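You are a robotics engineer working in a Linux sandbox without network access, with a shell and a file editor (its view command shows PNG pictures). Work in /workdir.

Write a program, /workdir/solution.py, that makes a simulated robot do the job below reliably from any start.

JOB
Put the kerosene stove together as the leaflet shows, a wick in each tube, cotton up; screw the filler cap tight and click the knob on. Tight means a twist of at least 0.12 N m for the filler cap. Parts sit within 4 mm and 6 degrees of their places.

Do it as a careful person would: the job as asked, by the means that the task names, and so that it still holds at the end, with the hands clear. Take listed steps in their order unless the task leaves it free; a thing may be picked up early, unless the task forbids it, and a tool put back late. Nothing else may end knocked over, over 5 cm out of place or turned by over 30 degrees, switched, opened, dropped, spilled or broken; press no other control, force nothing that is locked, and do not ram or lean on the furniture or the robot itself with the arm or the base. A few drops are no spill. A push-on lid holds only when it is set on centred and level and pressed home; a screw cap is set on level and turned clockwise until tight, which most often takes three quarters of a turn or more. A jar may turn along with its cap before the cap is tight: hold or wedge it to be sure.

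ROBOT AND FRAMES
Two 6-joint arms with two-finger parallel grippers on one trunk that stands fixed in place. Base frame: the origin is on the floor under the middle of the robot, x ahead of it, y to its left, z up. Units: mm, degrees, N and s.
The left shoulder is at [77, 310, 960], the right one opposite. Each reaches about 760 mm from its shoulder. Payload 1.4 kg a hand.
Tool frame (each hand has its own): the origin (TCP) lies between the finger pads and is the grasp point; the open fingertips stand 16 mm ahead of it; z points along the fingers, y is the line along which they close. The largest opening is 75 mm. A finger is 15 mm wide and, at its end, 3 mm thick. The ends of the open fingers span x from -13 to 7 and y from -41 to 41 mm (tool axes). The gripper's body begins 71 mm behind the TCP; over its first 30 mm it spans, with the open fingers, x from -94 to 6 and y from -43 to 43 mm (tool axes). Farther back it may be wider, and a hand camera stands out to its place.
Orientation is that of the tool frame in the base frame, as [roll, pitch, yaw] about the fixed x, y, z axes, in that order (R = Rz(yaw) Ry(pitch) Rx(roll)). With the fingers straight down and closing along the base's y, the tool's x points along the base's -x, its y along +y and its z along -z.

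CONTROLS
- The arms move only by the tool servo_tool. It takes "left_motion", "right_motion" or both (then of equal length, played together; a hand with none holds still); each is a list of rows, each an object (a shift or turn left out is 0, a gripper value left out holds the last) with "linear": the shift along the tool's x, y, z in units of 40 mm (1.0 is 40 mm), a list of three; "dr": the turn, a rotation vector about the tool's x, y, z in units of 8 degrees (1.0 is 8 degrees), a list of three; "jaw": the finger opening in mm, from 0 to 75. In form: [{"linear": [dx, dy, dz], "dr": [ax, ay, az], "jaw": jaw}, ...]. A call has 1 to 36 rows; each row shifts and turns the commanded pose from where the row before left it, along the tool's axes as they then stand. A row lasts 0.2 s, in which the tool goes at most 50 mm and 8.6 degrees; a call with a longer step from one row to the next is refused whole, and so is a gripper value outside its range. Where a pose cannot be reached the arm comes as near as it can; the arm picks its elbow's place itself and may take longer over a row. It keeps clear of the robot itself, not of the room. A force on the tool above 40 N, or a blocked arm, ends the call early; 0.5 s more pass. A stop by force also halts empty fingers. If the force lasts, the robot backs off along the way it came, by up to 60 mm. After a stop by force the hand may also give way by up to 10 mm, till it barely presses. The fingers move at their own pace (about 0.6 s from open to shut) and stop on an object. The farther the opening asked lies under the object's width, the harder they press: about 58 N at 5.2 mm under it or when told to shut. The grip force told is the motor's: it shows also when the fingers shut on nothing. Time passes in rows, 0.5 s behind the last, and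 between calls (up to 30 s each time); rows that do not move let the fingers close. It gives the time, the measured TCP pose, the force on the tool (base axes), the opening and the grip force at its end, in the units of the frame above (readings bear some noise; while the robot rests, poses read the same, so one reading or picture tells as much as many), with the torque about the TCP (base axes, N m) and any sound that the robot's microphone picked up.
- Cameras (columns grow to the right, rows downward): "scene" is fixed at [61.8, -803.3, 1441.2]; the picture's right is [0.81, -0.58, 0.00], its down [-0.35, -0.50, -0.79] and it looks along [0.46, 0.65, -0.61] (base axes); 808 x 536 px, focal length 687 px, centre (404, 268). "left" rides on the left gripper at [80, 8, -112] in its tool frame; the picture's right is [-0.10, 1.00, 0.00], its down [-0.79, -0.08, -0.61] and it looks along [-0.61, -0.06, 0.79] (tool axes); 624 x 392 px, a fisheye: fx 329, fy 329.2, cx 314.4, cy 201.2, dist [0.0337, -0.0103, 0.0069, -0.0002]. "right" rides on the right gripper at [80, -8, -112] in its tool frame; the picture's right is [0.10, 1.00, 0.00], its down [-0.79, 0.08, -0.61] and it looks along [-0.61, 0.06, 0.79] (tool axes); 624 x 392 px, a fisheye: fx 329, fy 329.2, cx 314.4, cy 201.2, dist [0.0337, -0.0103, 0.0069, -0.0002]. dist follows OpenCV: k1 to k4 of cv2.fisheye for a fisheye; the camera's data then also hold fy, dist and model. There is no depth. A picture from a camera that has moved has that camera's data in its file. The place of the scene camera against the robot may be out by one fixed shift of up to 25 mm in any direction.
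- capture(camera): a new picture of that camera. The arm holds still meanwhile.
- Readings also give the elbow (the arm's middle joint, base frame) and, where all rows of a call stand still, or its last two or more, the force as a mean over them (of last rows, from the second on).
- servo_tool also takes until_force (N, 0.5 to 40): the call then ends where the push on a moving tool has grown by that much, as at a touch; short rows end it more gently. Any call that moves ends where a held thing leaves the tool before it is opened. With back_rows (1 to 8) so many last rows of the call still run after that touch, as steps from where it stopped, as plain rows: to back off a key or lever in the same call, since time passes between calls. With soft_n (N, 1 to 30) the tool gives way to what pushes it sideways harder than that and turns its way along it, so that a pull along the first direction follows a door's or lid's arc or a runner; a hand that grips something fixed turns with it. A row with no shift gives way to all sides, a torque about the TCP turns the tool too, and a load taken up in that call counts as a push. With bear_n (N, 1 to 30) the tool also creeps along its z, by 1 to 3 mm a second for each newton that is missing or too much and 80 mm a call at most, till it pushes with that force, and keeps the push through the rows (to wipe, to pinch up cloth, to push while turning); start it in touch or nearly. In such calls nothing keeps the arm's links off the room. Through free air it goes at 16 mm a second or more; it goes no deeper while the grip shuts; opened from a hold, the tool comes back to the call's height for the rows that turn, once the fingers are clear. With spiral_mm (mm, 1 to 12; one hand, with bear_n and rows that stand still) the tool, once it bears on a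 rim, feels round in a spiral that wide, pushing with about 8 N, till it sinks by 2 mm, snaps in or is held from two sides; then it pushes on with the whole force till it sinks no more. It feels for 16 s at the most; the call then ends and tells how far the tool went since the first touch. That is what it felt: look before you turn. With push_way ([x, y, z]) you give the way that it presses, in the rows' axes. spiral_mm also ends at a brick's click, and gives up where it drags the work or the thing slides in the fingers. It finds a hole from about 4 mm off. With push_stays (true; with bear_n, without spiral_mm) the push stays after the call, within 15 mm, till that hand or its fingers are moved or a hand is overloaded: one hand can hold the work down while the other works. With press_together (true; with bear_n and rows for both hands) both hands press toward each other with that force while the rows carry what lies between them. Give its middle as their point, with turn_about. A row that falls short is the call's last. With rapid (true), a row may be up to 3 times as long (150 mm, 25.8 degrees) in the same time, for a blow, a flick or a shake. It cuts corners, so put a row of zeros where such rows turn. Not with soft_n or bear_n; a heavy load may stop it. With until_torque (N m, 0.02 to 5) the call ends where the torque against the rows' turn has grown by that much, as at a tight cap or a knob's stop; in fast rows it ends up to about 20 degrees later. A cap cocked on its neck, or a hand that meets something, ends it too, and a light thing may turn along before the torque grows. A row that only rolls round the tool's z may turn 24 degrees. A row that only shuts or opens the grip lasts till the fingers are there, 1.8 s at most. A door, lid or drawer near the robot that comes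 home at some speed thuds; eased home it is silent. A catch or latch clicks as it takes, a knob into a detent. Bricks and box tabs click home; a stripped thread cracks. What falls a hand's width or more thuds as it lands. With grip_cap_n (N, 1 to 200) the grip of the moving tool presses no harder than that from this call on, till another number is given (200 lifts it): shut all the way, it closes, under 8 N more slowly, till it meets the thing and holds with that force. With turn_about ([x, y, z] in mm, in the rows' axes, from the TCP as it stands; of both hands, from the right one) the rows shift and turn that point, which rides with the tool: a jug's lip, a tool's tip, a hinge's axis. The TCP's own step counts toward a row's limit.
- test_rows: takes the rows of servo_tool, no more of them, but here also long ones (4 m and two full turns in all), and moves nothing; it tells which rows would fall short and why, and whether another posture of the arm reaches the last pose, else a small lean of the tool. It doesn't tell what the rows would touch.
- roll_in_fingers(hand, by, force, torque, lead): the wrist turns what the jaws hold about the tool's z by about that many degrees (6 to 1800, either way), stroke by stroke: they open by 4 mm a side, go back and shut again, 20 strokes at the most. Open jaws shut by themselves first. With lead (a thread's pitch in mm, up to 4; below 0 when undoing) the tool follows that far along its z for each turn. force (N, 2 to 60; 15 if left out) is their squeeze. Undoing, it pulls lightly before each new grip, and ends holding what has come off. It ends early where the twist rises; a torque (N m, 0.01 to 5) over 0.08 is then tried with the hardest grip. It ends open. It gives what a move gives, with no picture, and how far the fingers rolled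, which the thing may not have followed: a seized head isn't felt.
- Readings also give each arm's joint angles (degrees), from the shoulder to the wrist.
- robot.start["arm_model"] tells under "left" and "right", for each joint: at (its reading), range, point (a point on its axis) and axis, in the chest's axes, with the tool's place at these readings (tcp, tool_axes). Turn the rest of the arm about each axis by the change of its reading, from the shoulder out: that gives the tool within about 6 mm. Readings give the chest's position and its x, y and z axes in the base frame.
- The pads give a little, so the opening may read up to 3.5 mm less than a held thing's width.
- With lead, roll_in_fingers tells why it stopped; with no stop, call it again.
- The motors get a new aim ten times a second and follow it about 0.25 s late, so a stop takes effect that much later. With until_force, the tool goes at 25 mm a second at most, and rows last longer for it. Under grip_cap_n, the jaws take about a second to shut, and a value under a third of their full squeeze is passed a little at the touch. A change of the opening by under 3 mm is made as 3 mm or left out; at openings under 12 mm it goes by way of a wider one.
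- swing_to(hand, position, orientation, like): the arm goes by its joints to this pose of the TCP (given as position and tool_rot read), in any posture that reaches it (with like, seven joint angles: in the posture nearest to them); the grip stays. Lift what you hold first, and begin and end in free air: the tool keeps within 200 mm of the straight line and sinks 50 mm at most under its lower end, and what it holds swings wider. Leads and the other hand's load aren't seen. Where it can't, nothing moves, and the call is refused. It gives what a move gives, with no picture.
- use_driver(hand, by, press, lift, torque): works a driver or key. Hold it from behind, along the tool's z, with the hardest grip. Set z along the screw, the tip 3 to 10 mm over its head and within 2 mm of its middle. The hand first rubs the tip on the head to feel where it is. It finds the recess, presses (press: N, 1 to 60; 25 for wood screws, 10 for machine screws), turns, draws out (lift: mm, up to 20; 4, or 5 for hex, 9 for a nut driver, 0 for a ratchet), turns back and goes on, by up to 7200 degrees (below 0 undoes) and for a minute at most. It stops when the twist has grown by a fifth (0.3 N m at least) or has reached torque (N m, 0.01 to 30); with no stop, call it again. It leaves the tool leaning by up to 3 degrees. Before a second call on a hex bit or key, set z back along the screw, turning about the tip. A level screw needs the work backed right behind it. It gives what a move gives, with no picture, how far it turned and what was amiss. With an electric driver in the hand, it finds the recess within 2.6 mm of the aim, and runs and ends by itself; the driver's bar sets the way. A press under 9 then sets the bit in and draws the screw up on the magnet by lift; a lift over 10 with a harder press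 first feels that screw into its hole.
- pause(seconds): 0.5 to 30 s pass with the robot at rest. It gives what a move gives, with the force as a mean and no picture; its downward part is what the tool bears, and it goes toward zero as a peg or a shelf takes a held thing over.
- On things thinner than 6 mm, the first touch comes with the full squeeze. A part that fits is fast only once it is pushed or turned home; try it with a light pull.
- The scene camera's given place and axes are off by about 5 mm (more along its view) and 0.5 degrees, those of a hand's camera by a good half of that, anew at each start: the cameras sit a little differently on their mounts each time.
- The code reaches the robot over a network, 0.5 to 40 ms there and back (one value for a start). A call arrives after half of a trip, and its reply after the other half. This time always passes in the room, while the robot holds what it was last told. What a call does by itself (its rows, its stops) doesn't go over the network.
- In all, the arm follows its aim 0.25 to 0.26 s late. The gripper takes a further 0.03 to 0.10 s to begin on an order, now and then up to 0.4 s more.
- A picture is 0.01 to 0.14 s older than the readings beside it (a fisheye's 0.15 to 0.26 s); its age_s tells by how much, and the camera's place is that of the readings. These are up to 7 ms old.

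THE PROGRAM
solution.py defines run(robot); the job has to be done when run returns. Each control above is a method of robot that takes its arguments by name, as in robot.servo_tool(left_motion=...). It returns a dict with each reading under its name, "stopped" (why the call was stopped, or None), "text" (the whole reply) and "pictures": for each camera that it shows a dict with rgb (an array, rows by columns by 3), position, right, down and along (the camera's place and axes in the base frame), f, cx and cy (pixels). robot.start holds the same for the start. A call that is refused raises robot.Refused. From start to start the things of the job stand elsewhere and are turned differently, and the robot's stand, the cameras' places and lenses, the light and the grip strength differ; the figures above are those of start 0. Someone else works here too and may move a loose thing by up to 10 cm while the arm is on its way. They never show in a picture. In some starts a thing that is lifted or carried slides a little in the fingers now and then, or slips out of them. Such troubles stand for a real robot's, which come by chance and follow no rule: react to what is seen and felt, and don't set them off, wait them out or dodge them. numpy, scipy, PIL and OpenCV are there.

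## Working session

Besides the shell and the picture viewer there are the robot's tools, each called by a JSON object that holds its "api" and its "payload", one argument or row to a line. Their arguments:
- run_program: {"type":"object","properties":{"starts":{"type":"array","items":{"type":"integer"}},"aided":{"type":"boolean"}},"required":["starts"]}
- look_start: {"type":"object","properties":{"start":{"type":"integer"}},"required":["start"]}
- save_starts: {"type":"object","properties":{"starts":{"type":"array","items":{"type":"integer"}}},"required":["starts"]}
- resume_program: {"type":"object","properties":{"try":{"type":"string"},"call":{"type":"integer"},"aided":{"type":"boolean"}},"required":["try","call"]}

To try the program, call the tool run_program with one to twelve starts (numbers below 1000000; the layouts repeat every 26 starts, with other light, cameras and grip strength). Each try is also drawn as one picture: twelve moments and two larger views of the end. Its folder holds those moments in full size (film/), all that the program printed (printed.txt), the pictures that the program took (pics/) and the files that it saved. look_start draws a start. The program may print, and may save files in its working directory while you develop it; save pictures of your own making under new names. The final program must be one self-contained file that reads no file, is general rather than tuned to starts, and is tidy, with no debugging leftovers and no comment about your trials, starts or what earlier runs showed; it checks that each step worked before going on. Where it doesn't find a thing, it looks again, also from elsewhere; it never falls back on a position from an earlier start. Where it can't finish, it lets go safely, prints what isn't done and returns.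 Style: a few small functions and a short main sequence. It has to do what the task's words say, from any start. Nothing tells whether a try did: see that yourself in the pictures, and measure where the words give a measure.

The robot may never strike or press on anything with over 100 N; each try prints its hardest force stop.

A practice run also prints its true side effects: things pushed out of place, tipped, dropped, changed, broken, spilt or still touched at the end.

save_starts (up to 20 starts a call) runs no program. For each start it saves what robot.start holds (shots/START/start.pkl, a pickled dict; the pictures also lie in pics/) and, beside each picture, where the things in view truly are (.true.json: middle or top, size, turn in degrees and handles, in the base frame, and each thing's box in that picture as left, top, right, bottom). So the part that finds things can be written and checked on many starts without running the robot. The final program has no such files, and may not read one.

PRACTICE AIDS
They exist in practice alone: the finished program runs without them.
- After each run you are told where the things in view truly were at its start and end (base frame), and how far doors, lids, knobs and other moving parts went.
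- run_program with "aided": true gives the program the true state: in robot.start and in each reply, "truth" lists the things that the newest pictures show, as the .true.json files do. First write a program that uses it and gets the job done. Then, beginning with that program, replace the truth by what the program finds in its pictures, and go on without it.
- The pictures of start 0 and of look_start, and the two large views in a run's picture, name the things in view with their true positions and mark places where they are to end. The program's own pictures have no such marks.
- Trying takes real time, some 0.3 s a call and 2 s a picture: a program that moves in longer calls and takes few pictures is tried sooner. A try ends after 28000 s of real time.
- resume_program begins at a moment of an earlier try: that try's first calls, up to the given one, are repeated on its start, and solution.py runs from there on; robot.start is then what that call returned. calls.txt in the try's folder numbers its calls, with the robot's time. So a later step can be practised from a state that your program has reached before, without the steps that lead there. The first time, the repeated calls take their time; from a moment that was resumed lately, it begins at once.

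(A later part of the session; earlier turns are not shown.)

View /workdir/v/c.png

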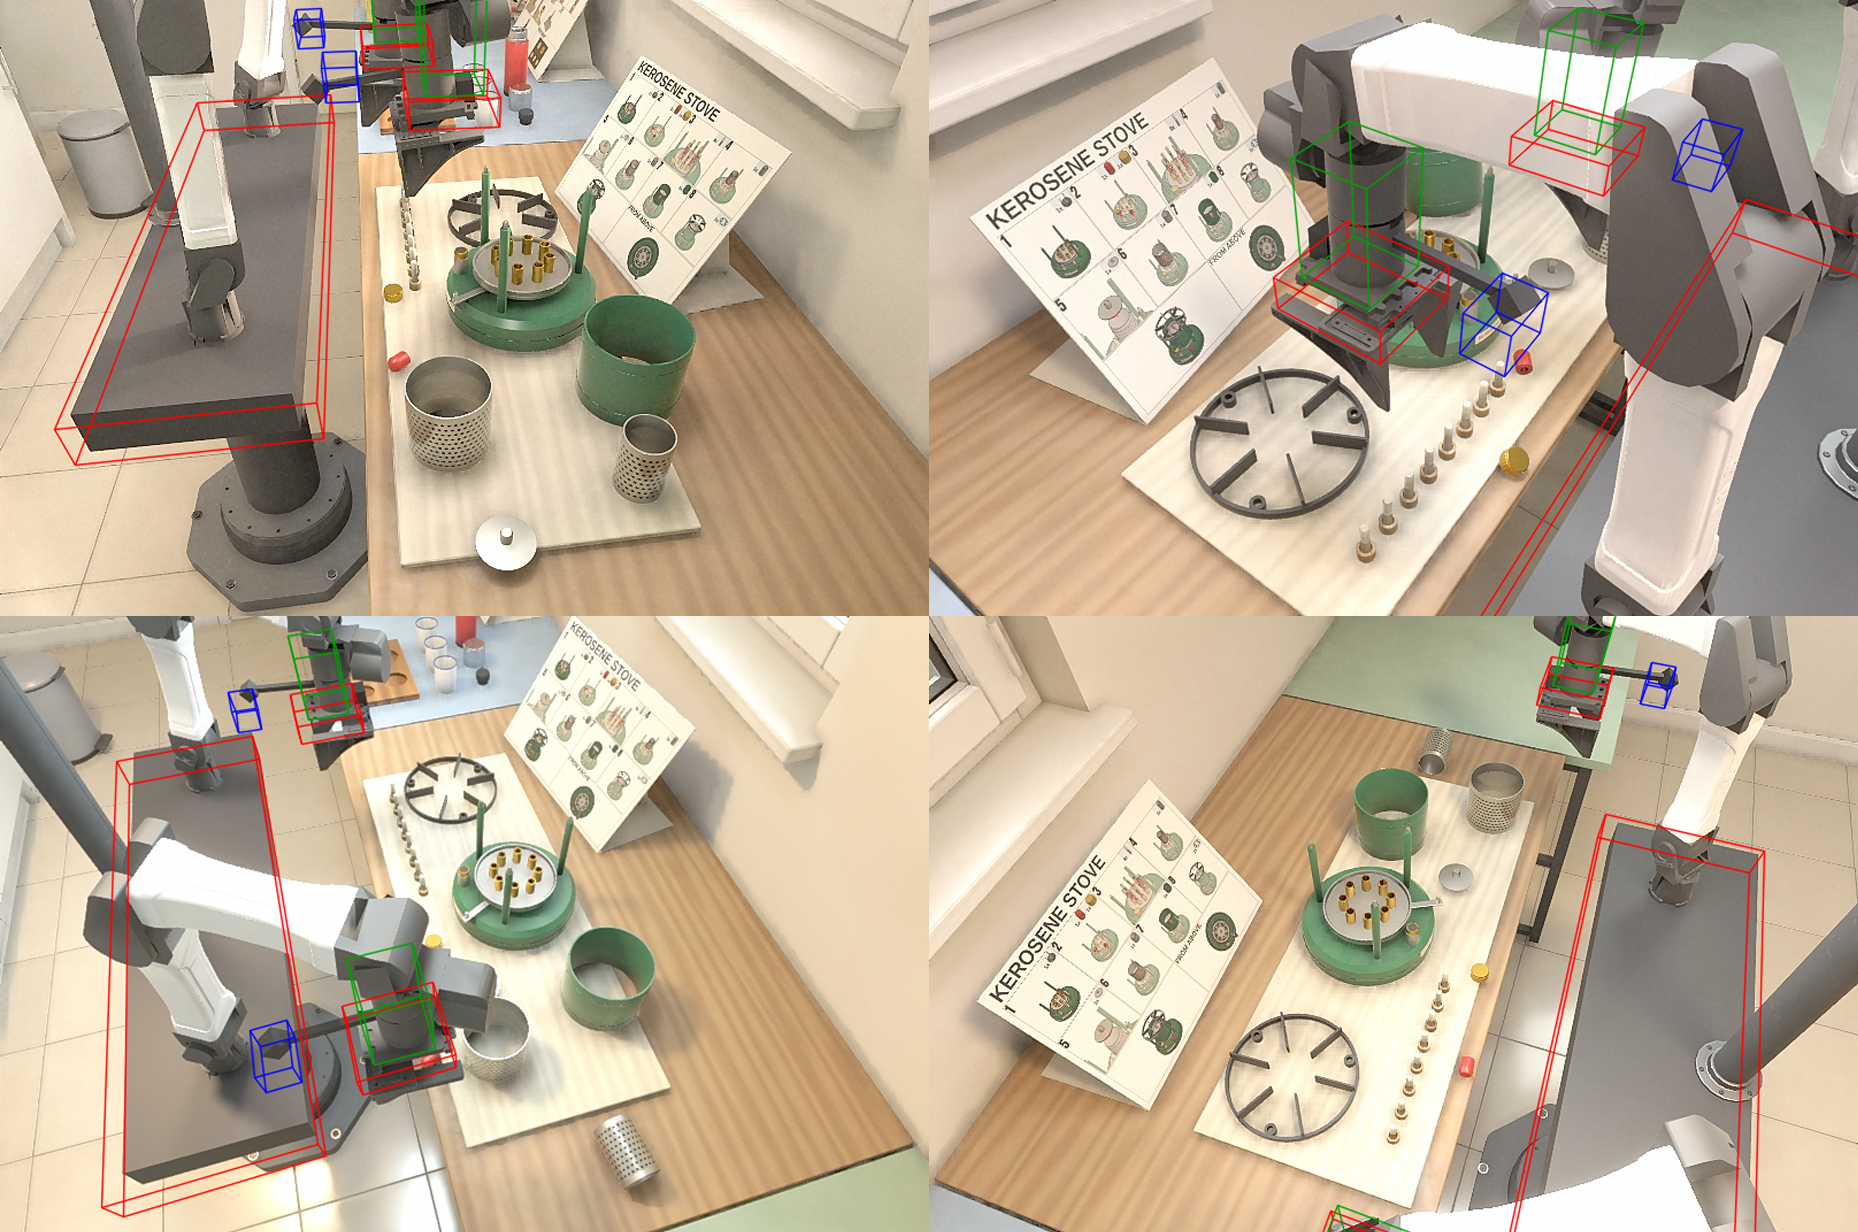

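```bash
cd /workdir && ls && cat base.py && cat arm0.py
```

```text
arm0.py
ba.py
baf.py
base.py
err8.pkl
exp1.py
exp2.py
exp3.py
geo.json
geo0.py
pics
runs
see0.py
shots
solution.py
start0
t1.py
t2.py
t3.py
t4.py
t5.py
t6.py
tools.py
v
import numpy as np, cv2, pickle, time
from scipy.spatial.transform import Rotation as Rot

def rv(v): return Rot.from_rotvec(np.radians(v)).as_matrix()
def logr(R): return np.degrees(Rot.from_matrix(R).as_rotvec())
def rpy(a): return Rot.from_euler('xyz',a,degrees=True).as_matrix()
def torpy(R): return Rot.from_matrix(R).as_euler('xyz',degrees=True)
def T(R=None,p=(0,0,0)):
    M=np.eye(4)
    if R is not None: M[:3,:3]=R
    M[:3,3]=p
    return M
inv=np.linalg.inv
DOWN=np.diag([-1.,1,-1])
def tool(p,yaw=0,pitch=0,roll=0):
    # pitch>0: fingers point forward (away from the camera side)
    return T(rv([0,0,yaw])@rv([0,-pitch,0])@rv([roll,0,0])@DOWN,p)
def pose(r,h): return T(rpy(r[h+'_tool_rot']),r[h+'_position'])
class Kin:
    def __init__(s,start,h):
        m=start['arm_model'][h]; k=[0,1,3,4,5,6]
        s.at=np.array(m['at'])[k]; s.rng=np.array(m['range'])[k]
        s.pt=np.array(m['point'])[k]+start['chest position']; s.ax=np.array(m['axis'])[k]; s.ax/=np.linalg.norm(s.ax,axis=1)[:,None]
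        R=Rot.from_matrix(np.array(m['tool_axes']).T).as_matrix()
        s.T0=T(R,np.array(m['tcp'])+start['chest position'])
    def fk(s,q,full=False):
        M=np.eye(4); P=[];A=[]
        for i in range(6):
            P.append(M[:3,:3]@s.pt[i]+M[:3,3]);A.append(M[:3,:3]@s.ax[i])
            R=cv2.Rodrigues(s.ax[i]*np.radians(q[i]-s.at[i]))[0]
            M=M@T(R,s.pt[i]-R@s.pt[i])
        M=M@s.T0
        return (M,np.array(P),np.array(A)) if full else M
    def ik(s,G,q=None,it=40):
        q=np.array(s.at if q is None else q,float)
        for _ in range(it):
            M,P,A=s.fk(q,True)
            e=np.r_[G[:3,3]-M[:3,3],200*cv2.Rodrigues(G[:3,:3]@M[:3,:3].T)[0].ravel()]
            if np.linalg.norm(e)<0.05: break
            J=np.r_[np.cross(A,M[:3,3]-P).T,200*A.T]
            d=np.degrees(np.linalg.solve(J.T@J+25*np.eye(6),J.T@e))
            d*=min(1,25/np.abs(d).max())
            q=np.clip(q+d,s.rng[:,0],s.rng[:,1])
        return q,np.linalg.norm(e)
def rows_between(A,B,jaw=None,step=40,turn=7,n=None):
    d=B[:3,3]-A[:3,3]; w=logr(A[:3,:3].T@B[:3,:3])
    if n is None: n=max(1,int(np.ceil(max(np.linalg.norm(d)/step,np.linalg.norm(w)/turn))))
    rows=[]
    for i in range(n):
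        R=A[:3,:3]@rv(w*i/n)
        r={'linear':[float(x) for x in R.T@d/n/40],'dr':[float(x) for x in w/n/8]}
        if jaw is not None: r['jaw']=float(jaw)
        rows.append(r)
    return rows
def cam_pose(p): return T(np.c_[p['right'],p['down'],p['along']],p['position'])
def project(p,X,C=None):
    if C is None: C=cam_pose(p)
    Y=(np.asarray(X,float)-C[:3,3])@C[:3,:3]
    if 'dist' in p:
        r=np.hypot(Y[...,0],Y[...,1])+1e-9; t=np.arctan2(r,Y[...,2]); k=p['dist']; t2=t*t
        g=t*(1+t2*(k[0]+t2*(k[1]+t2*(k[2]+t2*k[3]))))/r
        return np.stack([p['cx']+p['f']*g*Y[...,0],p['cy']+p['fy']*g*Y[...,1]],-1)
    return np.stack([p['cx']+p['f']*Y[...,0]/Y[...,2],p['cy']+p['f']*Y[...,1]/Y[...,2]],-1)
def rays(p,uv,C=None):
    if C is None: C=cam_pose(p)
    uv=np.asarray(uv,float)
    x=(uv[...,0]-p['cx'])/p['f']; y=(uv[...,1]-p['cy'])/p.get('fy',p['f'])
    if 'dist' in p:
        rd=np.hypot(x,y)+1e-9; t=rd.copy(); k=p['dist']
        for _ in range(6):
            t2=t*t; t=rd/(1+t2*(k[0]+t2*(k[1]+t2*(k[2]+t2*k[3]))))
        d=np.stack([x/rd*np.sin(t),y/rd*np.sin(t),np.cos(t)],-1)
    else:
        d=np.stack([x,y,np.ones_like(x)],-1); d/=np.linalg.norm(d,axis=-1,keepdims=True)
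    return d@C[:3,:3].T
def on_plane(p,uv,z,C=None):
    if C is None: C=cam_pose(p)
    d=rays(p,uv,C); return C[:3,3]+d*((z-C[2,3])/d[...,2])[...,None]
class Arm:
    def __init__(s,robot,h):
        s.robot=robot; s.h=h; s.kin=Kin(robot.start,h); s.r=robot.start; s.cmd=pose(s.r,h); s.jaw=75
        s.mount=inv(s.cmd)@cam_pose(robot.start['pictures'][h])
    @property
    def q(s): return np.array(s.r[s.h+'_joint angles'])[[0,1,3,4,5,6]]
    @property
    def read(s): return pose(s.r,s.h)
    def go(s,*goals,jaw=None,rest=2,step=40,turn=7,**kw):
        rows=[];A=s.cmd
        if jaw is not None: s.jaw=jaw
        q=s.q
        for G in goals:
            q,e=s.kin.ik(G,q)
            if e>1: print('UNREACHABLE',G[:3,3],e,q); return None
            rows+=rows_between(A,G,s.jaw,step,turn);A=G
        rows+=[{'jaw':float(s.jaw)}]*rest
        for i in range(0,len(rows),36):
            s.r=s.robot.servo_tool(**{s.h+'_motion':rows[i:i+36]},**kw)
            if s.r['stopped'] or 'short' in s.r['text']:
                print('!!',s.r['stopped'],s.r['text'][:400]); s.cmd=s.read; return s.r
        s.cmd=A
        if np.linalg.norm(s.read[:3,3]-A[:3,3])>12: print('OFF',s.r['text'])
        return s.r
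    def snap(s,tag=''):
        c=s.robot.capture(camera=s.h); p=dict(c['pictures'][s.h]); p.update(h=s.h,q=s.q,read=s.read,cmd=s.cmd.copy(),jaw=s.r[s.h+'_gripper_width'],tag=tag,truth=c.get('truth'))
        LOG.append(p); return p
LOG=[]
def aim(target,yaw,pitch,ahead,side=0,up=15):
    """tool pose with the target seen 'up' mm on the camera side of the finger axis and 'ahead' mm ahead of TCP"""
    G=tool([0,0,0],yaw,pitch); G[:3,3]=np.array(target)-G[:3,:3]@[up,side,ahead]; return G
```

```bash
cd /workdir && cat see0.py && cat geo0.py && cat geo.json && cat tools.py
```

```text
from base import *
from scipy.spatial import ConvexHull
# paint: mean (green-red, yellow-blue, brightness) in log units and their spreads
PAINT={'air':((-.1,.25,4.8),(.2,.25,.7)),'green':((.65,.35,4.1),(.15,.15,.5)),'brass':((-.35,1.35,4.3),(.1,.3,.5)),'bore':((-.4,1.2,3.5),(.1,.3,.5)),
 'red':((-1.2,.6,4.3),(.25,.2,.4)),'black':((-.08,.15,4.0),(.07,.1,.35)),'steel':((-.1,.22,4.8),(.07,.1,.35)),'rim':((-.07,.2,5.1),(.07,.1,.35)),
 'board':((-.04,.2,5.45),(.05,.1,.15)),'side':((-.12,.33,5.0),(.07,.1,.25)),'wood':((-.35,.55,4.9),(.07,.1,.25)),'cup':((-.3,.55,4.8),(.08,.12,.4)),'cotton':((-.06,.22,5.15),(.05,.1,.25)),'hand':((-.08,.12,4.0),(.07,.1,.4))}
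NAMES=list(PAINT)
MEAN,SPREAD=(np.array([v[i] for v in PAINT.values()]) for i in (0,1))
def unit(v): return v/(np.linalg.norm(v,axis=-1,keepdims=True)+1e-12)
def apply(M,X): return X@M[:3,:3].T+M[:3,3]
class Shape:
    def __init__(s,lathes=(),hulls=()):
        s.bands=np.array([(x,y,a[0],a[1],b[0],b[1]+(1e-3 if a[1]==b[1] else 0),NAMES.index(a[2])) for x,y,pr in lathes for a,b in zip(pr,pr[1:])]).reshape(-1,7)
        s.rings=np.array([(x,y,v[0],v[1]) for x,y,pr in lathes for v in pr if v[0]>0]).reshape(-1,4)
        s.hulls=[];edges=[]
        for pts,paint in hulls:
            h=ConvexHull(pts); pairs=[]; s.hulls.append((h.equations,NAMES.index(paint)))
            for i,(tri,nb) in enumerate(zip(h.simplices,h.neighbors)):
                pairs+=[tuple(np.sort(np.delete(tri,k))) for k in range(3) if nb[k]>i and h.equations[i,:3]@h.equations[nb[k],:3]<.99]
            edges+=[h.points[list(e)] for e in sorted(pairs)]
        s.edges=np.array(edges).reshape(-1,2,3)
    def outline(s,eye,gap):
        x,y,r0,z0,r1,z1,_=s.bands.T
        c=(r0+(eye[2]-z0)*(r1-r0)/(z1-z0))/np.hypot(eye[0]-x,eye[1]-y)
        lines=[s.edges]
        for sg in (1,-1):
            a=np.arctan2(eye[1]-y,eye[0]-x)+sg*np.arccos(np.clip(c,-1,1))
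            lines.append(np.stack([np.c_[x+r*np.cos(a),y+r*np.sin(a),z] for r,z in ((r0,z0),(r1,z1))],1)[np.abs(c)<1])
        lines=np.concatenate(lines); d=lines[:,1]-lines[:,0]
        def spread(length):
            n=np.round(length/gap+.013).astype(int); i=np.repeat(np.arange(len(n)),n)
            return i,(np.arange(n.sum())-(np.cumsum(n)-n)[i]+.5)/n[i]
        i,t=spread(np.linalg.norm(d,axis=1)); j,a=spread(2*np.pi*s.rings[:,2]); a=a*2*np.pi
        x,y,r,z=s.rings[j].T
        return np.r_[lines[i,0]+t[:,None]*d[i],np.c_[x+r*np.cos(a),y+r*np.sin(a),z]],np.r_[unit(d[i]),np.c_[-np.sin(a),np.cos(a),0*a]]
    def cast(s,eye,D):
        best=np.full(len(D),np.inf);paint=np.zeros(len(D),int)
        dd=D[:,0]**2+D[:,1]**2
        for x,y,r0,z0,r1,z1,p in s.bands:
            k=(r1-r0)/(z1-z0); ex,ey,r=eye[0]-x,eye[1]-y,r0+k*(eye[2]-z0)
            a=dd-(k*D[:,2])**2; b=ex*D[:,0]+ey*D[:,1]-r*k*D[:,2]
            disc=b*b-a*(ex*ex+ey*ey-r*r); root=np.sqrt(np.maximum(disc,0))
            for t in ((-b-root)/a,(-b+root)/a):
                z=eye[2]+t*D[:,2]; hit=(disc>0)&(t>0)&(t<best)&((z-z0)*(z-z1)<=0)
                best[hit]=t[hit];paint[hit]=p
        for eq,p in s.hulls:
            den=D@eq[:,:3].T+1e-12; t=-(eq[:,:3]@eye+eq[:,3])/den
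            near=np.where(den<0,t,-np.inf).max(1); hit=(near<np.where(den>0,t,np.inf).min(1))&(near>0)&(near<best)
            best[hit]=near[hit];paint[hit]=p
        return best,paint
def box(x,y,z,M=np.eye(4)): return apply(M,np.array([(a,b,c) for a in x for b in y for c in z],float))
I4=np.eye(4)
def features(p):
    if 'feat' not in p:
        l=np.log(p['rgb'].astype(np.float32)+8)
        p['feat']=np.dstack([l[...,1]-l[...,0],(l[...,0]+l[...,1])/2-l[...,2],l.mean(2)])
    return p['feat']
def pick(img,uv):
    uv=np.float32(uv); flat=uv.reshape(-1,2); n=len(flat)
    pad=np.zeros((-(-n//1024)*1024,2),np.float32); pad[:n]=flat
    return cv2.remap(img,pad.reshape(-1,1024,2),None,cv2.INTER_LINEAR,borderMode=cv2.BORDER_REPLICATE).reshape(len(pad),-1)[:n].reshape(*uv.shape[:-1],-1)
def cast(shapes,poses,D):
    hits=[sh.cast(inv(M)[:3,3],D@M[:3,:3]) for sh,M in zip(shapes,poses)]
    depth,paint=(np.array([h[i] for h in hits]) for i in (0,1)); k=depth.argmin(0); i=np.arange(len(D))
    return depth[k,i],paint[k,i]
def contour(p,shapes,poses,use,px=3.):
    """poses in the camera frame"""
    own,loc,X,Tn,idx,gaps=[],[],[],[],[],{}
    for k in use:
        M=poses[k]; gap=px*max(np.linalg.norm(M[:3,3]),120)/p['f']; gaps[k]=gap
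        P,t=shapes[k].outline(inv(M)[:3,3],gap)
        own.append(np.full(len(P),k));loc.append(P);X.append(apply(M,P));Tn.append(t@M[:3,:3].T);idx.append(np.arange(len(P)))
    own,loc,X,Tn,idx=map(np.concatenate,(own,loc,X,Tn,idx))
    uv=project(p,X,I4); t=project(p,X+.1*Tn,I4)-uv; n=unit(t)[:,::-1]*[1,-1]
    h,w=p['rgb'].shape[:2]; dist=np.linalg.norm(X,axis=1)
    ok=(X[:,2]>10)&(np.abs(uv-[w/2,h/2])<[w/2-4,h/2-4]).all(1)&(np.linalg.norm(t,axis=1)*dist/p['f']>.03)
    ok[ok]=cast(shapes,poses,X[ok]/dist[ok,None])[0]>dist[ok]-1
    own,loc,uv,n,idx=own[ok],loc[ok],uv[ok],n[ok],idx[ok]
    a,a2,b,b2=cast(shapes,poses,rays(p,np.concatenate([uv+o*n for o in (.4,1.8,-.4,-1.8)]),I4))[1].reshape(4,-1)
    ok=(a!=b)&(a==a2)&(b==b2)
    return dict(own=own[ok],loc=loc[ok],uv=uv[ok],n=n[ok],a=a[ok],b=b[ok],idx=idx[ok],gaps=gaps)
def contrast(c):
    d=MEAN[c['a']]-MEAN[c['b']]; w=d/(SPREAD[c['a']]**2+SPREAD[c['b']]**2); sep=(w*d).sum(1)
    return w/sep[:,None],np.sqrt(sep)
def shifts(p,c,poses_of,x):
    def at(x):
        M=np.array(poses_of(x))[c['own']]
        return project(p,np.einsum('nij,nj->ni',M[:,:3,:3],c['loc'])+M[:,:3,3],I4)
    u=at(x); return np.stack([(at(x+e*.01)-u)/.01 for e in np.eye(len(x))],-1)
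def coarse(p,c,J,x,rng,blur=2.,rounds=5,n=400):
    w,sep=contrast(c); k=rng.permutation(np.flatnonzero(sep>1.2))[:500]
    if len(k)<8: return x
    mean,cov=np.zeros(len(x)),np.eye(len(x))*1.5
    for i in range(rounds):
        b=blur*(1.5-i/rounds); F=cv2.GaussianBlur(features(p),(0,0),b)
        d=rng.multivariate_normal(mean,cov,n); d[0]=mean
        uv=c['uv'][k]+np.einsum('kij,nj->nki',J[k],d-x); o=c['n'][k]*b*1.3
        s=np.clip(((pick(F,uv+o)-pick(F,uv-o))*w[k]).sum(2),-.3,.7).mean(1)-(d*d).sum(1)*.002
        top=d[np.argsort(-s)[:n//16]]; mean,cov=top[:8].mean(0),np.cov(top.T)+.15*cov
    return mean
def candidates(p,c,reach):
    s=np.arange(-reach-3,reach+3.01,.5); t=c['n'][:,::-1]*[1,-1]
    uv=c['uv'][:,None]+s[:,None]*c['n'][:,None]
    if 'lin' not in p: p['lin']=p['rgb'].astype(np.float32)
    rgb=sum(pick(p['lin'],uv+o*t[:,None]) for o in (-1,0,1))/3
    F=sum(pick(features(p),uv+o*t[:,None]) for o in (-1,0,1))/3
    g=np.linalg.norm(rgb[:,8:-2]+rgb[:,7:-3]+rgb[:,6:-4]-rgb[:,4:-6]-rgb[:,3:-7]-rgb[:,2:-8],axis=2)/3  # centred on s[5:-5]
    w,sep=contrast(c); step=((F[:,10:]-F[:,:-10])[:,1:-1]*w[:,None]).sum(2)
    lo,mid,hi=g[:,:-2],g[:,1:-1],g[:,2:]
    off=s[6:-6]+.25*(hi-lo)/np.maximum(2*mid-lo-hi,1e-6)
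    fit=np.where(sep[:,None]>1.2,np.clip(step*2-.2,0,1),.3)
    return np.clip(off,-reach-1,reach+1),((mid>=lo)&(mid>hi))*fit*mid**2/(mid**2+15**2)
def refine(c,Jn,off,wt,x,sigmas,noise=1.5):
    d=np.zeros(len(x))
    for sg in sigmas:
        e=off-(Jn@d)[:,None]; r=wt*np.exp(-.5*(e/sg)**2); tot=r.sum(1)
        aim=(r*off).sum(1)/(tot+1e-9); w=tot/(tot+.15)/(noise**2+sg**2)
        H=Jn.T@(Jn*w[:,None])+np.eye(len(x))
        d=np.linalg.solve(H,Jn.T@(w*aim)-x)
    c.update(aim=aim,good=tot/(tot+.15),res=aim-Jn@d)
    return x+d,inv(H)
def fit(p,shapes,poses_of,n,use,search=True,x=None,seed=0):
    x=np.zeros(n) if x is None else x; rng=np.random.default_rng(seed)
    if search:
        c=contour(p,shapes,poses_of(x),use,5); x=coarse(p,c,shifts(p,c,poses_of,x),x,rng)
    for reach,sigmas in ((7,(3.5,3,2.5,2,2,1.5)),(4,(1.8,1.5,1.2,1,1)),(2,(1,.8,.7,.7))):
        c=contour(p,shapes,poses_of(x),use)
        Jn=np.einsum('ni,nij->nj',c['n'],shifts(p,c,poses_of,x))
        x,cov=refine(c,Jn,*candidates(p,c,reach),x,sigmas)
    return x,cov,c
def twist(v): return T(rv(v[3:]),v[:3])
def draw(p,c,s=2,box=None,gamma=.8):
    im=cv2.resize(np.uint8(255*(p['rgb'][...,::-1]/255.)**gamma),None,fx=s,fy=s,interpolation=cv2.INTER_CUBIC)
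    g=c.get('good',np.ones(len(c['uv'])))
    for uv,k in zip(c['uv'],g):
        cv2.circle(im,tuple(np.int32(((uv+.5)*s-.5)*16)),14,(255,0,0) if k>.5 else (0,0,255),-1,cv2.LINE_AA,4)
    if 'dist' in p: im=im[::-1,::-1]
    if box: im=im[box[1]*s:box[3]*s,box[0]*s:box[2]*s]
    return np.ascontiguousarray(im)
from see0 import *
G=dict(r0=109,z0=7,R=115,z1=44,r2=103,z2=56,r3=50,z3=62,pR=75,pr=72,pz0=71,pz1=84,pzf=76,Rt=39.5,tR=7.5,tr=5.5,tz=105,Rp=89,pos=6,posz=195,pinr=3.5,nR=93,na=161,nr=12,nz=85,cr=11,cz=96,ci=9,la=205,lR=127,lw=7,lz0=66,lz1=69,kR=117,kr=4,kz=84,
  bx=-45,wx=-160,cupR=10,cupr=6.5,cupz=14,
  fx=8,ft=9,fy0=3,fk=-4,fyk=6,fxb=-6,fxk=-17,fm=-55,fym=24,fxm=-65,fb=-66)
import os,json
if os.path.exists('geo.json'): G.update(json.load(open('geo.json')))
def pol(r,a): return r*np.cos(np.radians(a)),r*np.sin(np.radians(a))
def stove(g):
    g=type('g',(),g)
    L=[(0,0,[(g.r0,0,'green'),(g.R,g.z0,'green'),(g.R,g.z1,'green'),(g.r2,g.z2,'green'),(g.r3,g.z3,'green'),(g.r3,g.pz0,'steel'),(g.pR,g.pz0,'steel'),(g.pR,g.pz1,'rim'),(g.pR-2.5,g.pz1,'steel'),(g.pR-2.5,g.pzf,'steel'),(0,g.pzf,'')])]
    L+=[(*pol(g.Rt,22.5+45*k),[(g.tR,g.pzf,'brass'),(g.tR,g.tz,'brass'),(g.tr,g.tz,'bore'),(g.tr,g.pzf,'')]) for k in range(8)]
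    L+=[(*pol(g.Rp,120*k),[(g.pos,50,'green'),(g.pos,g.posz,'green'),(g.pinr,g.posz,'steel'),(g.pinr,203,'steel'),(1.5,207,'steel'),(0,207,'')]) for k in range(3)]
    L+=[(*pol(g.nR,g.na),[(g.nr,50,'steel'),(g.nr,g.nz,'steel'),(g.cr,g.nz,'brass'),(g.cr,g.cz,'brass'),(g.ci,g.cz,'steel'),(0,g.cz,'')])]
    L+=[(*pol(g.kR,g.la),[(g.kr,g.lz1,'steel'),(g.kr,g.kz,'steel'),(0,g.kz,'')])]
    return Shape(L,[(box((50,g.lR),(-g.lw,g.lw),(g.lz1-3,g.lz1),T(rv([0,0,g.la]))),'steel')])
def board(g):
    g=type('g',(),g)
    L=[(g.bx-115,69+38*k,[(g.cupR,0,'cup'),(g.cupR,g.cupz,'cup'),(g.cupr,g.cupz,'cup'),(g.cupr,0,'')]) for k in range(8)]
    L+=[(g.bx-115,69+38*k,[(5,0,'steel'),(5,26,'cotton'),(5,52,'cotton'),(0,52,'')]) for k in range(8)]
    return Shape(L,[(box((g.bx-170,g.bx+170),(-420,420),(-.02,0)),'board'),(box((g.bx-170,g.bx+170),(-420,420),(-12,-.02)),'side')])
TABLE=Shape(hulls=[(box((-245,400),(-550,550),(-40,-12)),'wood')])
def finger(g,sg):
    g=type('g',(),g)
    sec=[[(x,sg*y,z) for x in (g.fx,xb) for y in (i,w)] for z,xb,i,w in ((g.ft,g.fxb,g.fit,g.fy0),(g.fk,g.fxk,g.fi0,g.fyk),(g.fm,g.fxm,g.fi1,g.fym),(g.fb,-90,g.fi1,g.fyb))]
    return Shape(hulls=[(np.array(a+b,float),'hand') for a,b in zip(sec,sec[1:])])
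BODY=Shape(hulls=[(box((-94,11),(-66,66),(-150,-64)),'hand')])
def can(R,H,paint,w=2): return Shape([(0,0,[(R,0,paint),(R,H,paint),(R-w,H,paint),(R-w,0,'')])])
LOOSE={'inner':can(30,88,'steel'),'outer':can(52.5,96,'steel'),'heat':can(69.5,112,'green'),'filler':Shape([(0,0,[(15,0,'brass'),(15,18,'brass'),(0,18,'')])])}
def scene_of(p,S,truth,g=G):
    shapes=[stove(g),board(g),finger(g,1),finger(g,-1),BODY,TABLE]
    W=[T(None,S),T(None,S),None,None,None,T(None,S)]
    for t in truth:
        k=t['name'].split()[0]
        if k in LOOSE and t['tilt']==0: shapes.append(LOOSE[k]); W.append(T(None,t['centre'][:2]+[t['foot_top_z'][0]]))
    return shapes,W
def hand_poses(Mi,jaw): return [Mi@T(None,[0,jaw/2,0]),Mi@T(None,[0,-jaw/2,0]),Mi]
{"r0": 110, "z0": 5, "R": 115, "z1": 45.7, "r2": 105.8, "z2": 56.4, "r3": 50, "z3": 62, "pR": 74.8, "pr": 75.02253145834163, "pz0": 69.6, "pz1": 83, "pzf": 75.5, "Rt": 40, "tR": 7.9, "tr": 5.85, "tz": 103.2, "Rp": 90, "pos": 6.1, "posz": 195.2, "pinr": 3.5, "nR": 94.1, "na": 162, "nr": 11.5, "nz": 84.2, "cr": 9.85, "cz": 94.4, "ci": 7.6, "la": 207, "lR": 130.6, "lw": 5, "lz0": 69.18242531614266, "lz1": 66, "kR": 122.3, "kr": 3.3, "kz": 79, "bx": -45, "wx": -161.2641274249017, "cupR": 9.7, "cupr": 6.5, "cupz": 14, "fx": 6.393134868566747, "ft": 15.858823408882479, "fy0": 2.7960083696112332, "fk": -10.600159341695058, "fyk": 7.53536573819149, "fxb": -6, "fxk": -27.733566912203123, "fm": -49.56509780605065, "fym": 23.726338157916437, "fxm": -65, "fb": -66, "fi0": 0.5401376170976886, "fi1": 3.7623613049787052, "fi2": 0, "fxk2": 8, "fxm2": 8, "fyb": 23.693899616195846, "fit": 0.042787947524605116}import json,pickle,numpy as np,cv2
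from PIL import Image
def crop(path,box,scale,out):
    im=Image.open(path).crop(box); im=im.resize((int(im.width*scale),int(im.height*scale)),Image.BICUBIC); im.save(out)
def sheet(paths,cols,out,scale=1.0,labels=None):
    ims=[cv2.imread(p) if isinstance(p,str) else p for p in paths]
    ims=[cv2.resize(i,None,fx=scale,fy=scale,interpolation=cv2.INTER_AREA if scale<1 else cv2.INTER_CUBIC) for i in ims]
    h=max(i.shape[0] for i in ims); w=max(i.shape[1] for i in ims)
    rows=(len(ims)+cols-1)//cols
    S=np.zeros((rows*h,cols*w,3),np.uint8)
    for k,i in enumerate(ims):
        if labels: 
            i=i.copy(); cv2.putText(i,str(labels[k]),(3,14),cv2.FONT_HERSHEY_SIMPLEX,0.5,(255,0,255),1,cv2.LINE_AA)
        S[(k//cols)*h:(k//cols)*h+i.shape[0],(k%cols)*w:(k%cols)*w+i.shape[1]]=i
    cv2.imwrite(out,S)
def up(p): return np.ascontiguousarray(p['rgb'][::-1,::-1,::-1])
def zoom(im,box,s): return cv2.resize(im[box[1]:box[3],box[0]:box[2]],None,fx=s,fy=s,interpolation=cv2.INTER_CUBIC)
```

View /workdir/start0/pics/000_scene.png

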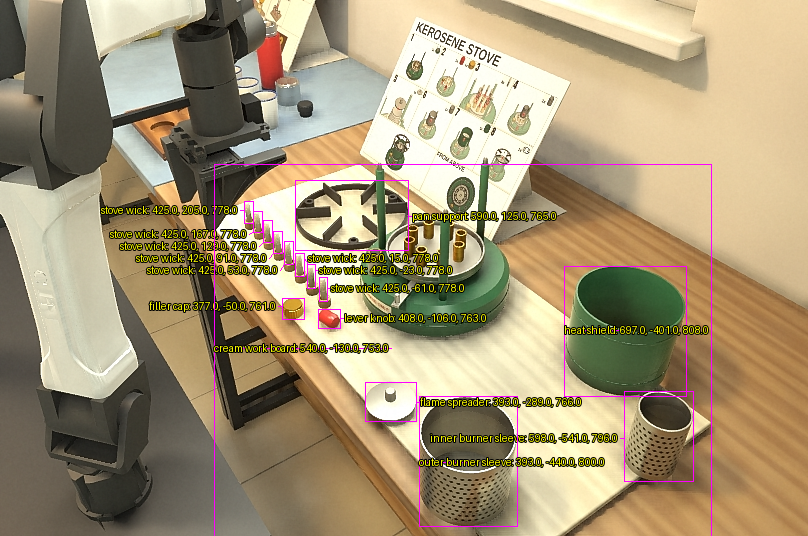

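```bash
cd /workdir && cat > t7.py <<'E'
import json,pickle,numpy as np
for s in range(26):
    seen={}
    for c in ('scene','left','right'):
        for t in json.load(open(f'shots/{s}/pics/000_{c}.true.json')) if isinstance(json.load(open(f'shots/{s}/pics/000_{c}.true.json')),list) else json.load(open(f'shots/{s}/pics/000_{c}.true.json'))['things']:
            seen.setdefault(t['name'],t)
    if s==0:
        for k,t in seen.items(): print(k,t)
    o=[]
    for k,n in (('cream work board','B'),('lever knob','kn'),('filler cap','cap'),('inner burner sleeve','in'),('flame spreader','sp'),('outer burner sleeve','out'),('heat shield','sh'),('pan support','pan')):
        t=seen.get(k)
        o.append(n+':'+(('%d,%d,%d'%tuple(t['centre']))+('/t%d'%t['tilt'] if t.get('tilt') else '') if t else '-'))
    print(s,' '.join(o))
E
python3 t7.py; cat exp3.py
```

```text
stove wick {'name': 'stove wick', 'centre': [425.0, 205.0, 778.0], 'size': [10.0, 10.0, 52.0], 'yaw': -90.0, 'tilt': 0, 'foot_top_z': [752.0, 804.0], 'box': [244, 201, 253, 223]}
inner burner sleeve {'name': 'inner burner sleeve', 'centre': [598.0, -541.0, 796.0], 'size': [60.0, 60.0, 88.0], 'yaw': 82.0, 'tilt': 0, 'foot_top_z': [752.0, 840.0], 'box': [624, 391, 693, 481]}
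outer burner sleeve {'name': 'outer burner sleeve', 'centre': [393.0, -440.0, 800.0], 'size': [105.0, 105.0, 96.0], 'yaw': -47.0, 'tilt': 0, 'foot_top_z': [752.0, 848.0], 'box': [419, 396, 517, 526]}
heat shield {'name': 'heat shield', 'centre': [697.0, -401.0, 808.0], 'size': [139.0, 139.0, 112.0], 'yaw': 84.0, 'tilt': 0, 'foot_top_z': [752.0, 864.0], 'box': [564, 266, 686, 396]}
flame spreader {'name': 'flame spreader', 'centre': [393.0, -289.0, 766.0], 'size': [66.0, 66.0, 28.0], 'yaw': -89.0, 'tilt': 0, 'foot_top_z': [752.0, 780.0], 'box': [365, 382, 416, 421]}
pan support {'name': 'pan support', 'centre': [590.0, 125.0, 765.0], 'size': [206.0, 203.0, 26.0], 'yaw': -90.0, 'tilt': 0, 'foot_top_z': [752.0, 778.0], 'box': [295, 180, 408, 250]}
filler cap {'name': 'filler cap', 'centre': [377.0, -50.0, 761.0], 'size': [30.0, 30.0, 18.0], 'yaw': -49.0, 'tilt': 0, 'foot_top_z': [752.0, 770.0], 'box': [282, 298, 304, 319]}
lever knob {'name': 'lever knob', 'centre': [408.0, -106.0, 763.0], 'size': [23.0, 23.0, 29.0], 'yaw': 103.0, 'tilt': 89, 'foot_top_z': [751.0, 775.0], 'box': [318, 309, 340, 328]}
cream work board {'name': 'cream work board', 'centre': [540.0, -130.0, 753.0], 'size': [840.0, 340.0, 26.0], 'yaw': -90.0, 'tilt': 0, 'foot_top_z': [740.0, 766.0], 'box': [214, 164, 711, 536]}
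0 B:540,-130,753 kn:408,-106,763/t89 cap:377,-50,761 in:598,-541,796 sp:393,-289,766 out:393,-440,800 sh:697,-401,808 pan:590,125,765
1 B:- kn:272,163,763/t90 cap:297,50,761 in:470,-387,796 sp:273,-78,766 out:302,-267,800 sh:519,-216,808 pan:470,357,765
2 B:490,-30,753 kn:363,-43,763/t89 cap:327,177,761 in:422,-442,796 sp:355,-199,766 out:405,-315,800 sh:648,-264,808 pan:530,242,765
3 B:490,-30,753 kn:293,-221,754/t180 cap:331,-34,761 in:539,-438,796 sp:440,-197,766 out:397,-347,800 sh:672,-257,807/t10 pan:567,278,765
4 B:- kn:286,-297,763/t87 cap:288,-133,761 in:557,-532,796 sp:386,-594,766 out:343,-435,800 sh:593,-382,808 pan:503,73,765
5 B:490,-80,753 kn:418,91,763/t89 cap:331,-228,761 in:653,-245,796 sp:479,-263,766 out:340,-362,800 sh:624,-414,808 pan:537,259,765
6 B:- kn:245,-47,763/t89 cap:229,76,761 in:498,-418,796 sp:243,-178,766 out:356,-341,800 sh:506,-230,808 pan:457,293,765
7 B:490,-30,753 kn:390,-389,763/t89 cap:304,181,749 in:333,-208,796 sp:420,-195,766 out:547,-424,800 sh:565,-250,808 pan:522,309,765
8 B:- kn:323,2,763/t87 cap:280,113,761 in:385,-442,796 sp:274,-177,766 out:335,-311,800 sh:593,-283,808 pan:507,285,765
9 B:- kn:302,64,751/t89 cap:325,-105,761 in:557,-616,770/t90 sp:420,-295,766 out:397,-483,800 sh:573,-367,808 pan:553,164,765
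10 B:- kn:395,-266,763/t89 cap:384,-185,761 in:531,-429,796 sp:470,-295,766 out:410,-426,800 sh:702,-394,808 pan:590,125,765
11 B:- kn:360,-313,763/t89 cap:247,-114,761 in:430,-449,796 sp:246,-249,766 out:246,-403,800 sh:529,-294,808 pan:446,277,765
12 B:- kn:237,-102,763/t89 cap:205,114,755/t31 in:322,-363,796 sp:224,32,766 out:250,-223,800 sh:435,-203,808 pan:422,369,765
13 B:- kn:397,-449,763/t90 cap:259,-7,755/t34 in:523,-437,796 sp:301,-195,766 out:355,-315,800 sh:548,-258,808 pan:509,241,765
14 B:- kn:242,-204,763/t89 cap:205,-349,749 in:354,-477,796 sp:320,-245,766 out:340,-358,800 sh:506,-406,808 pan:471,163,765
15 B:- kn:246,-322,751/t89 cap:399,33,761 in:428,-540,796 sp:302,-225,766 out:377,-365,800 sh:515,-350,808 pan:541,196,765
16 B:440,-30,753 kn:320,-16,763/t89 cap:257,118,755/t30 in:485,-446,796 sp:370,-195,766 out:323,-320,800 sh:621,-280,807/t10 pan:492,250,765
17 B:490,20,753 kn:323,-91,763/t89 cap:302,123,749 in:548,-351,796 sp:420,-145,766 out:365,-283,800 sh:656,-196,808 pan:523,293,765
18 B:540,-80,753 kn:431,-155,763/t89 cap:354,-311,749 in:504,-490,796 sp:470,-245,766 out:391,-401,800 sh:672,-406,808 pan:609,202,765
19 B:- kn:231,-49,763/t89 cap:410,-293,761 in:470,-450,796 sp:291,-471,766 out:259,-317,800 sh:544,-304,808 pan:430,229,765
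20 B:490,-30,753 kn:337,-119,763/t89 cap:329,-48,761 in:565,-409,796 sp:334,-198,766 out:349,-342,800 sh:516,-248,808 pan:570,222,765
21 B:- kn:385,-300,763/t89 cap:399,-418,761 in:498,-486,796 sp:305,-332,766 out:296,-453,800 sh:515,-350,808 pan:490,199,765
22 B:540,-80,753 kn:351,-347,751/t89 cap:414,-135,761 in:593,-573,769/t90 sp:470,-245,766 out:455,-365,800 sh:665,-315,808 pan:552,250,765
23 B:- kn:327,-239,763/t89 cap:281,-95,761 in:495,-569,796 sp:409,-354,766 out:294,-475,800 sh:573,-406,808 pan:490,108,765
24 B:- kn:246,-74,754/t180 cap:258,7,755/t33 in:514,-565,769/t90 sp:307,-149,766 out:388,-462,800 sh:584,-330,808 pan:450,236,765
25 B:- kn:245,-103,763/t89 cap:233,48,761 in:434,-611,769/t90 sp:320,-295,766 out:282,-483,800 sh:484,-402,808 pan:424,107,765
def run(robot):
    np.set_printoptions(precision=1,suppress=True,linewidth=150)
    rng=np.random.default_rng(int(robot.start['left_position'][0]*10))
    A={h:Arm(robot,h) for h in ('right','left')}
    tr=robot.start['truth']
    w=[t['centre'] for t in tr if t['name']=='stove wick']
    S=np.array([w[0][0]+160,max(x[1] for x in w)-335,752.])
    print(S)
    park={'left':tool([250,420,1000]),'right':tool([250,-450,1000])}
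    for h in A: A[h].go(park[h])
    for h in A:
        a=A[h]; sg=1 if h=='left' else -1
        G0=tool(S+[-190,sg*20,190],-sg*12,8)
        a.go(T(G0[:3,:3],G0[:3,3]+[0,0,40]),G0)
        for j in (75,50,25,10,0):
            a.go(jaw=j,rest=5); a.snap('jaw')
        a.go(jaw=75,rest=4)
        q0,_=a.kin.ik(G0,a.q)
        if h=='right':
          for j in range(6):
            for d in (4,3,2,1,0,-2,-4,-3,-2,-1,0):
                q=q0.copy(); q[j]+=d*(0.5 if j<3 else 1)
                a.go(a.kin.fk(q)); a.snap(f'j{j} {d}')
        n=0
        while n<24:
            if n<14: G=tool(S+[rng.uniform(-240,-180),rng.uniform(-100,100),rng.uniform(140,230)],rng.uniform(-35,35),rng.uniform(0,30),rng.uniform(-12,12))
            else: G=tool(S+[rng.uniform(-150,0),rng.uniform(-80,80),rng.uniform(245,270)],rng.uniform(-45,45),rng.uniform(15,35),rng.uniform(-12,12))
            if a.kin.ik(G,q0)[1]>0.5: continue
            if n==14: a.go(tool(S+[-200,0,250],0,25))
            a.go(G); a.snap('rand'); n+=1
        a.go(tool(S+[-220,0,250],0,20),park[h])
    # look at each other's gripper
    A['right'].go(tool([300,-60,1000],0,0))
    for k,(G,jaw) in enumerate([(tool([300,110,990],-90,50),75),(tool([300,110,990],-90,50),0),(tool([340,110,1000],-100,55),75)]):
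        A['right'].go(jaw=jaw,rest=5); A['left'].go(G); p=A['left'].snap('other'); p['other']=A['right'].read
    pickle.dump(LOG,open('log.pkl','wb'))
```

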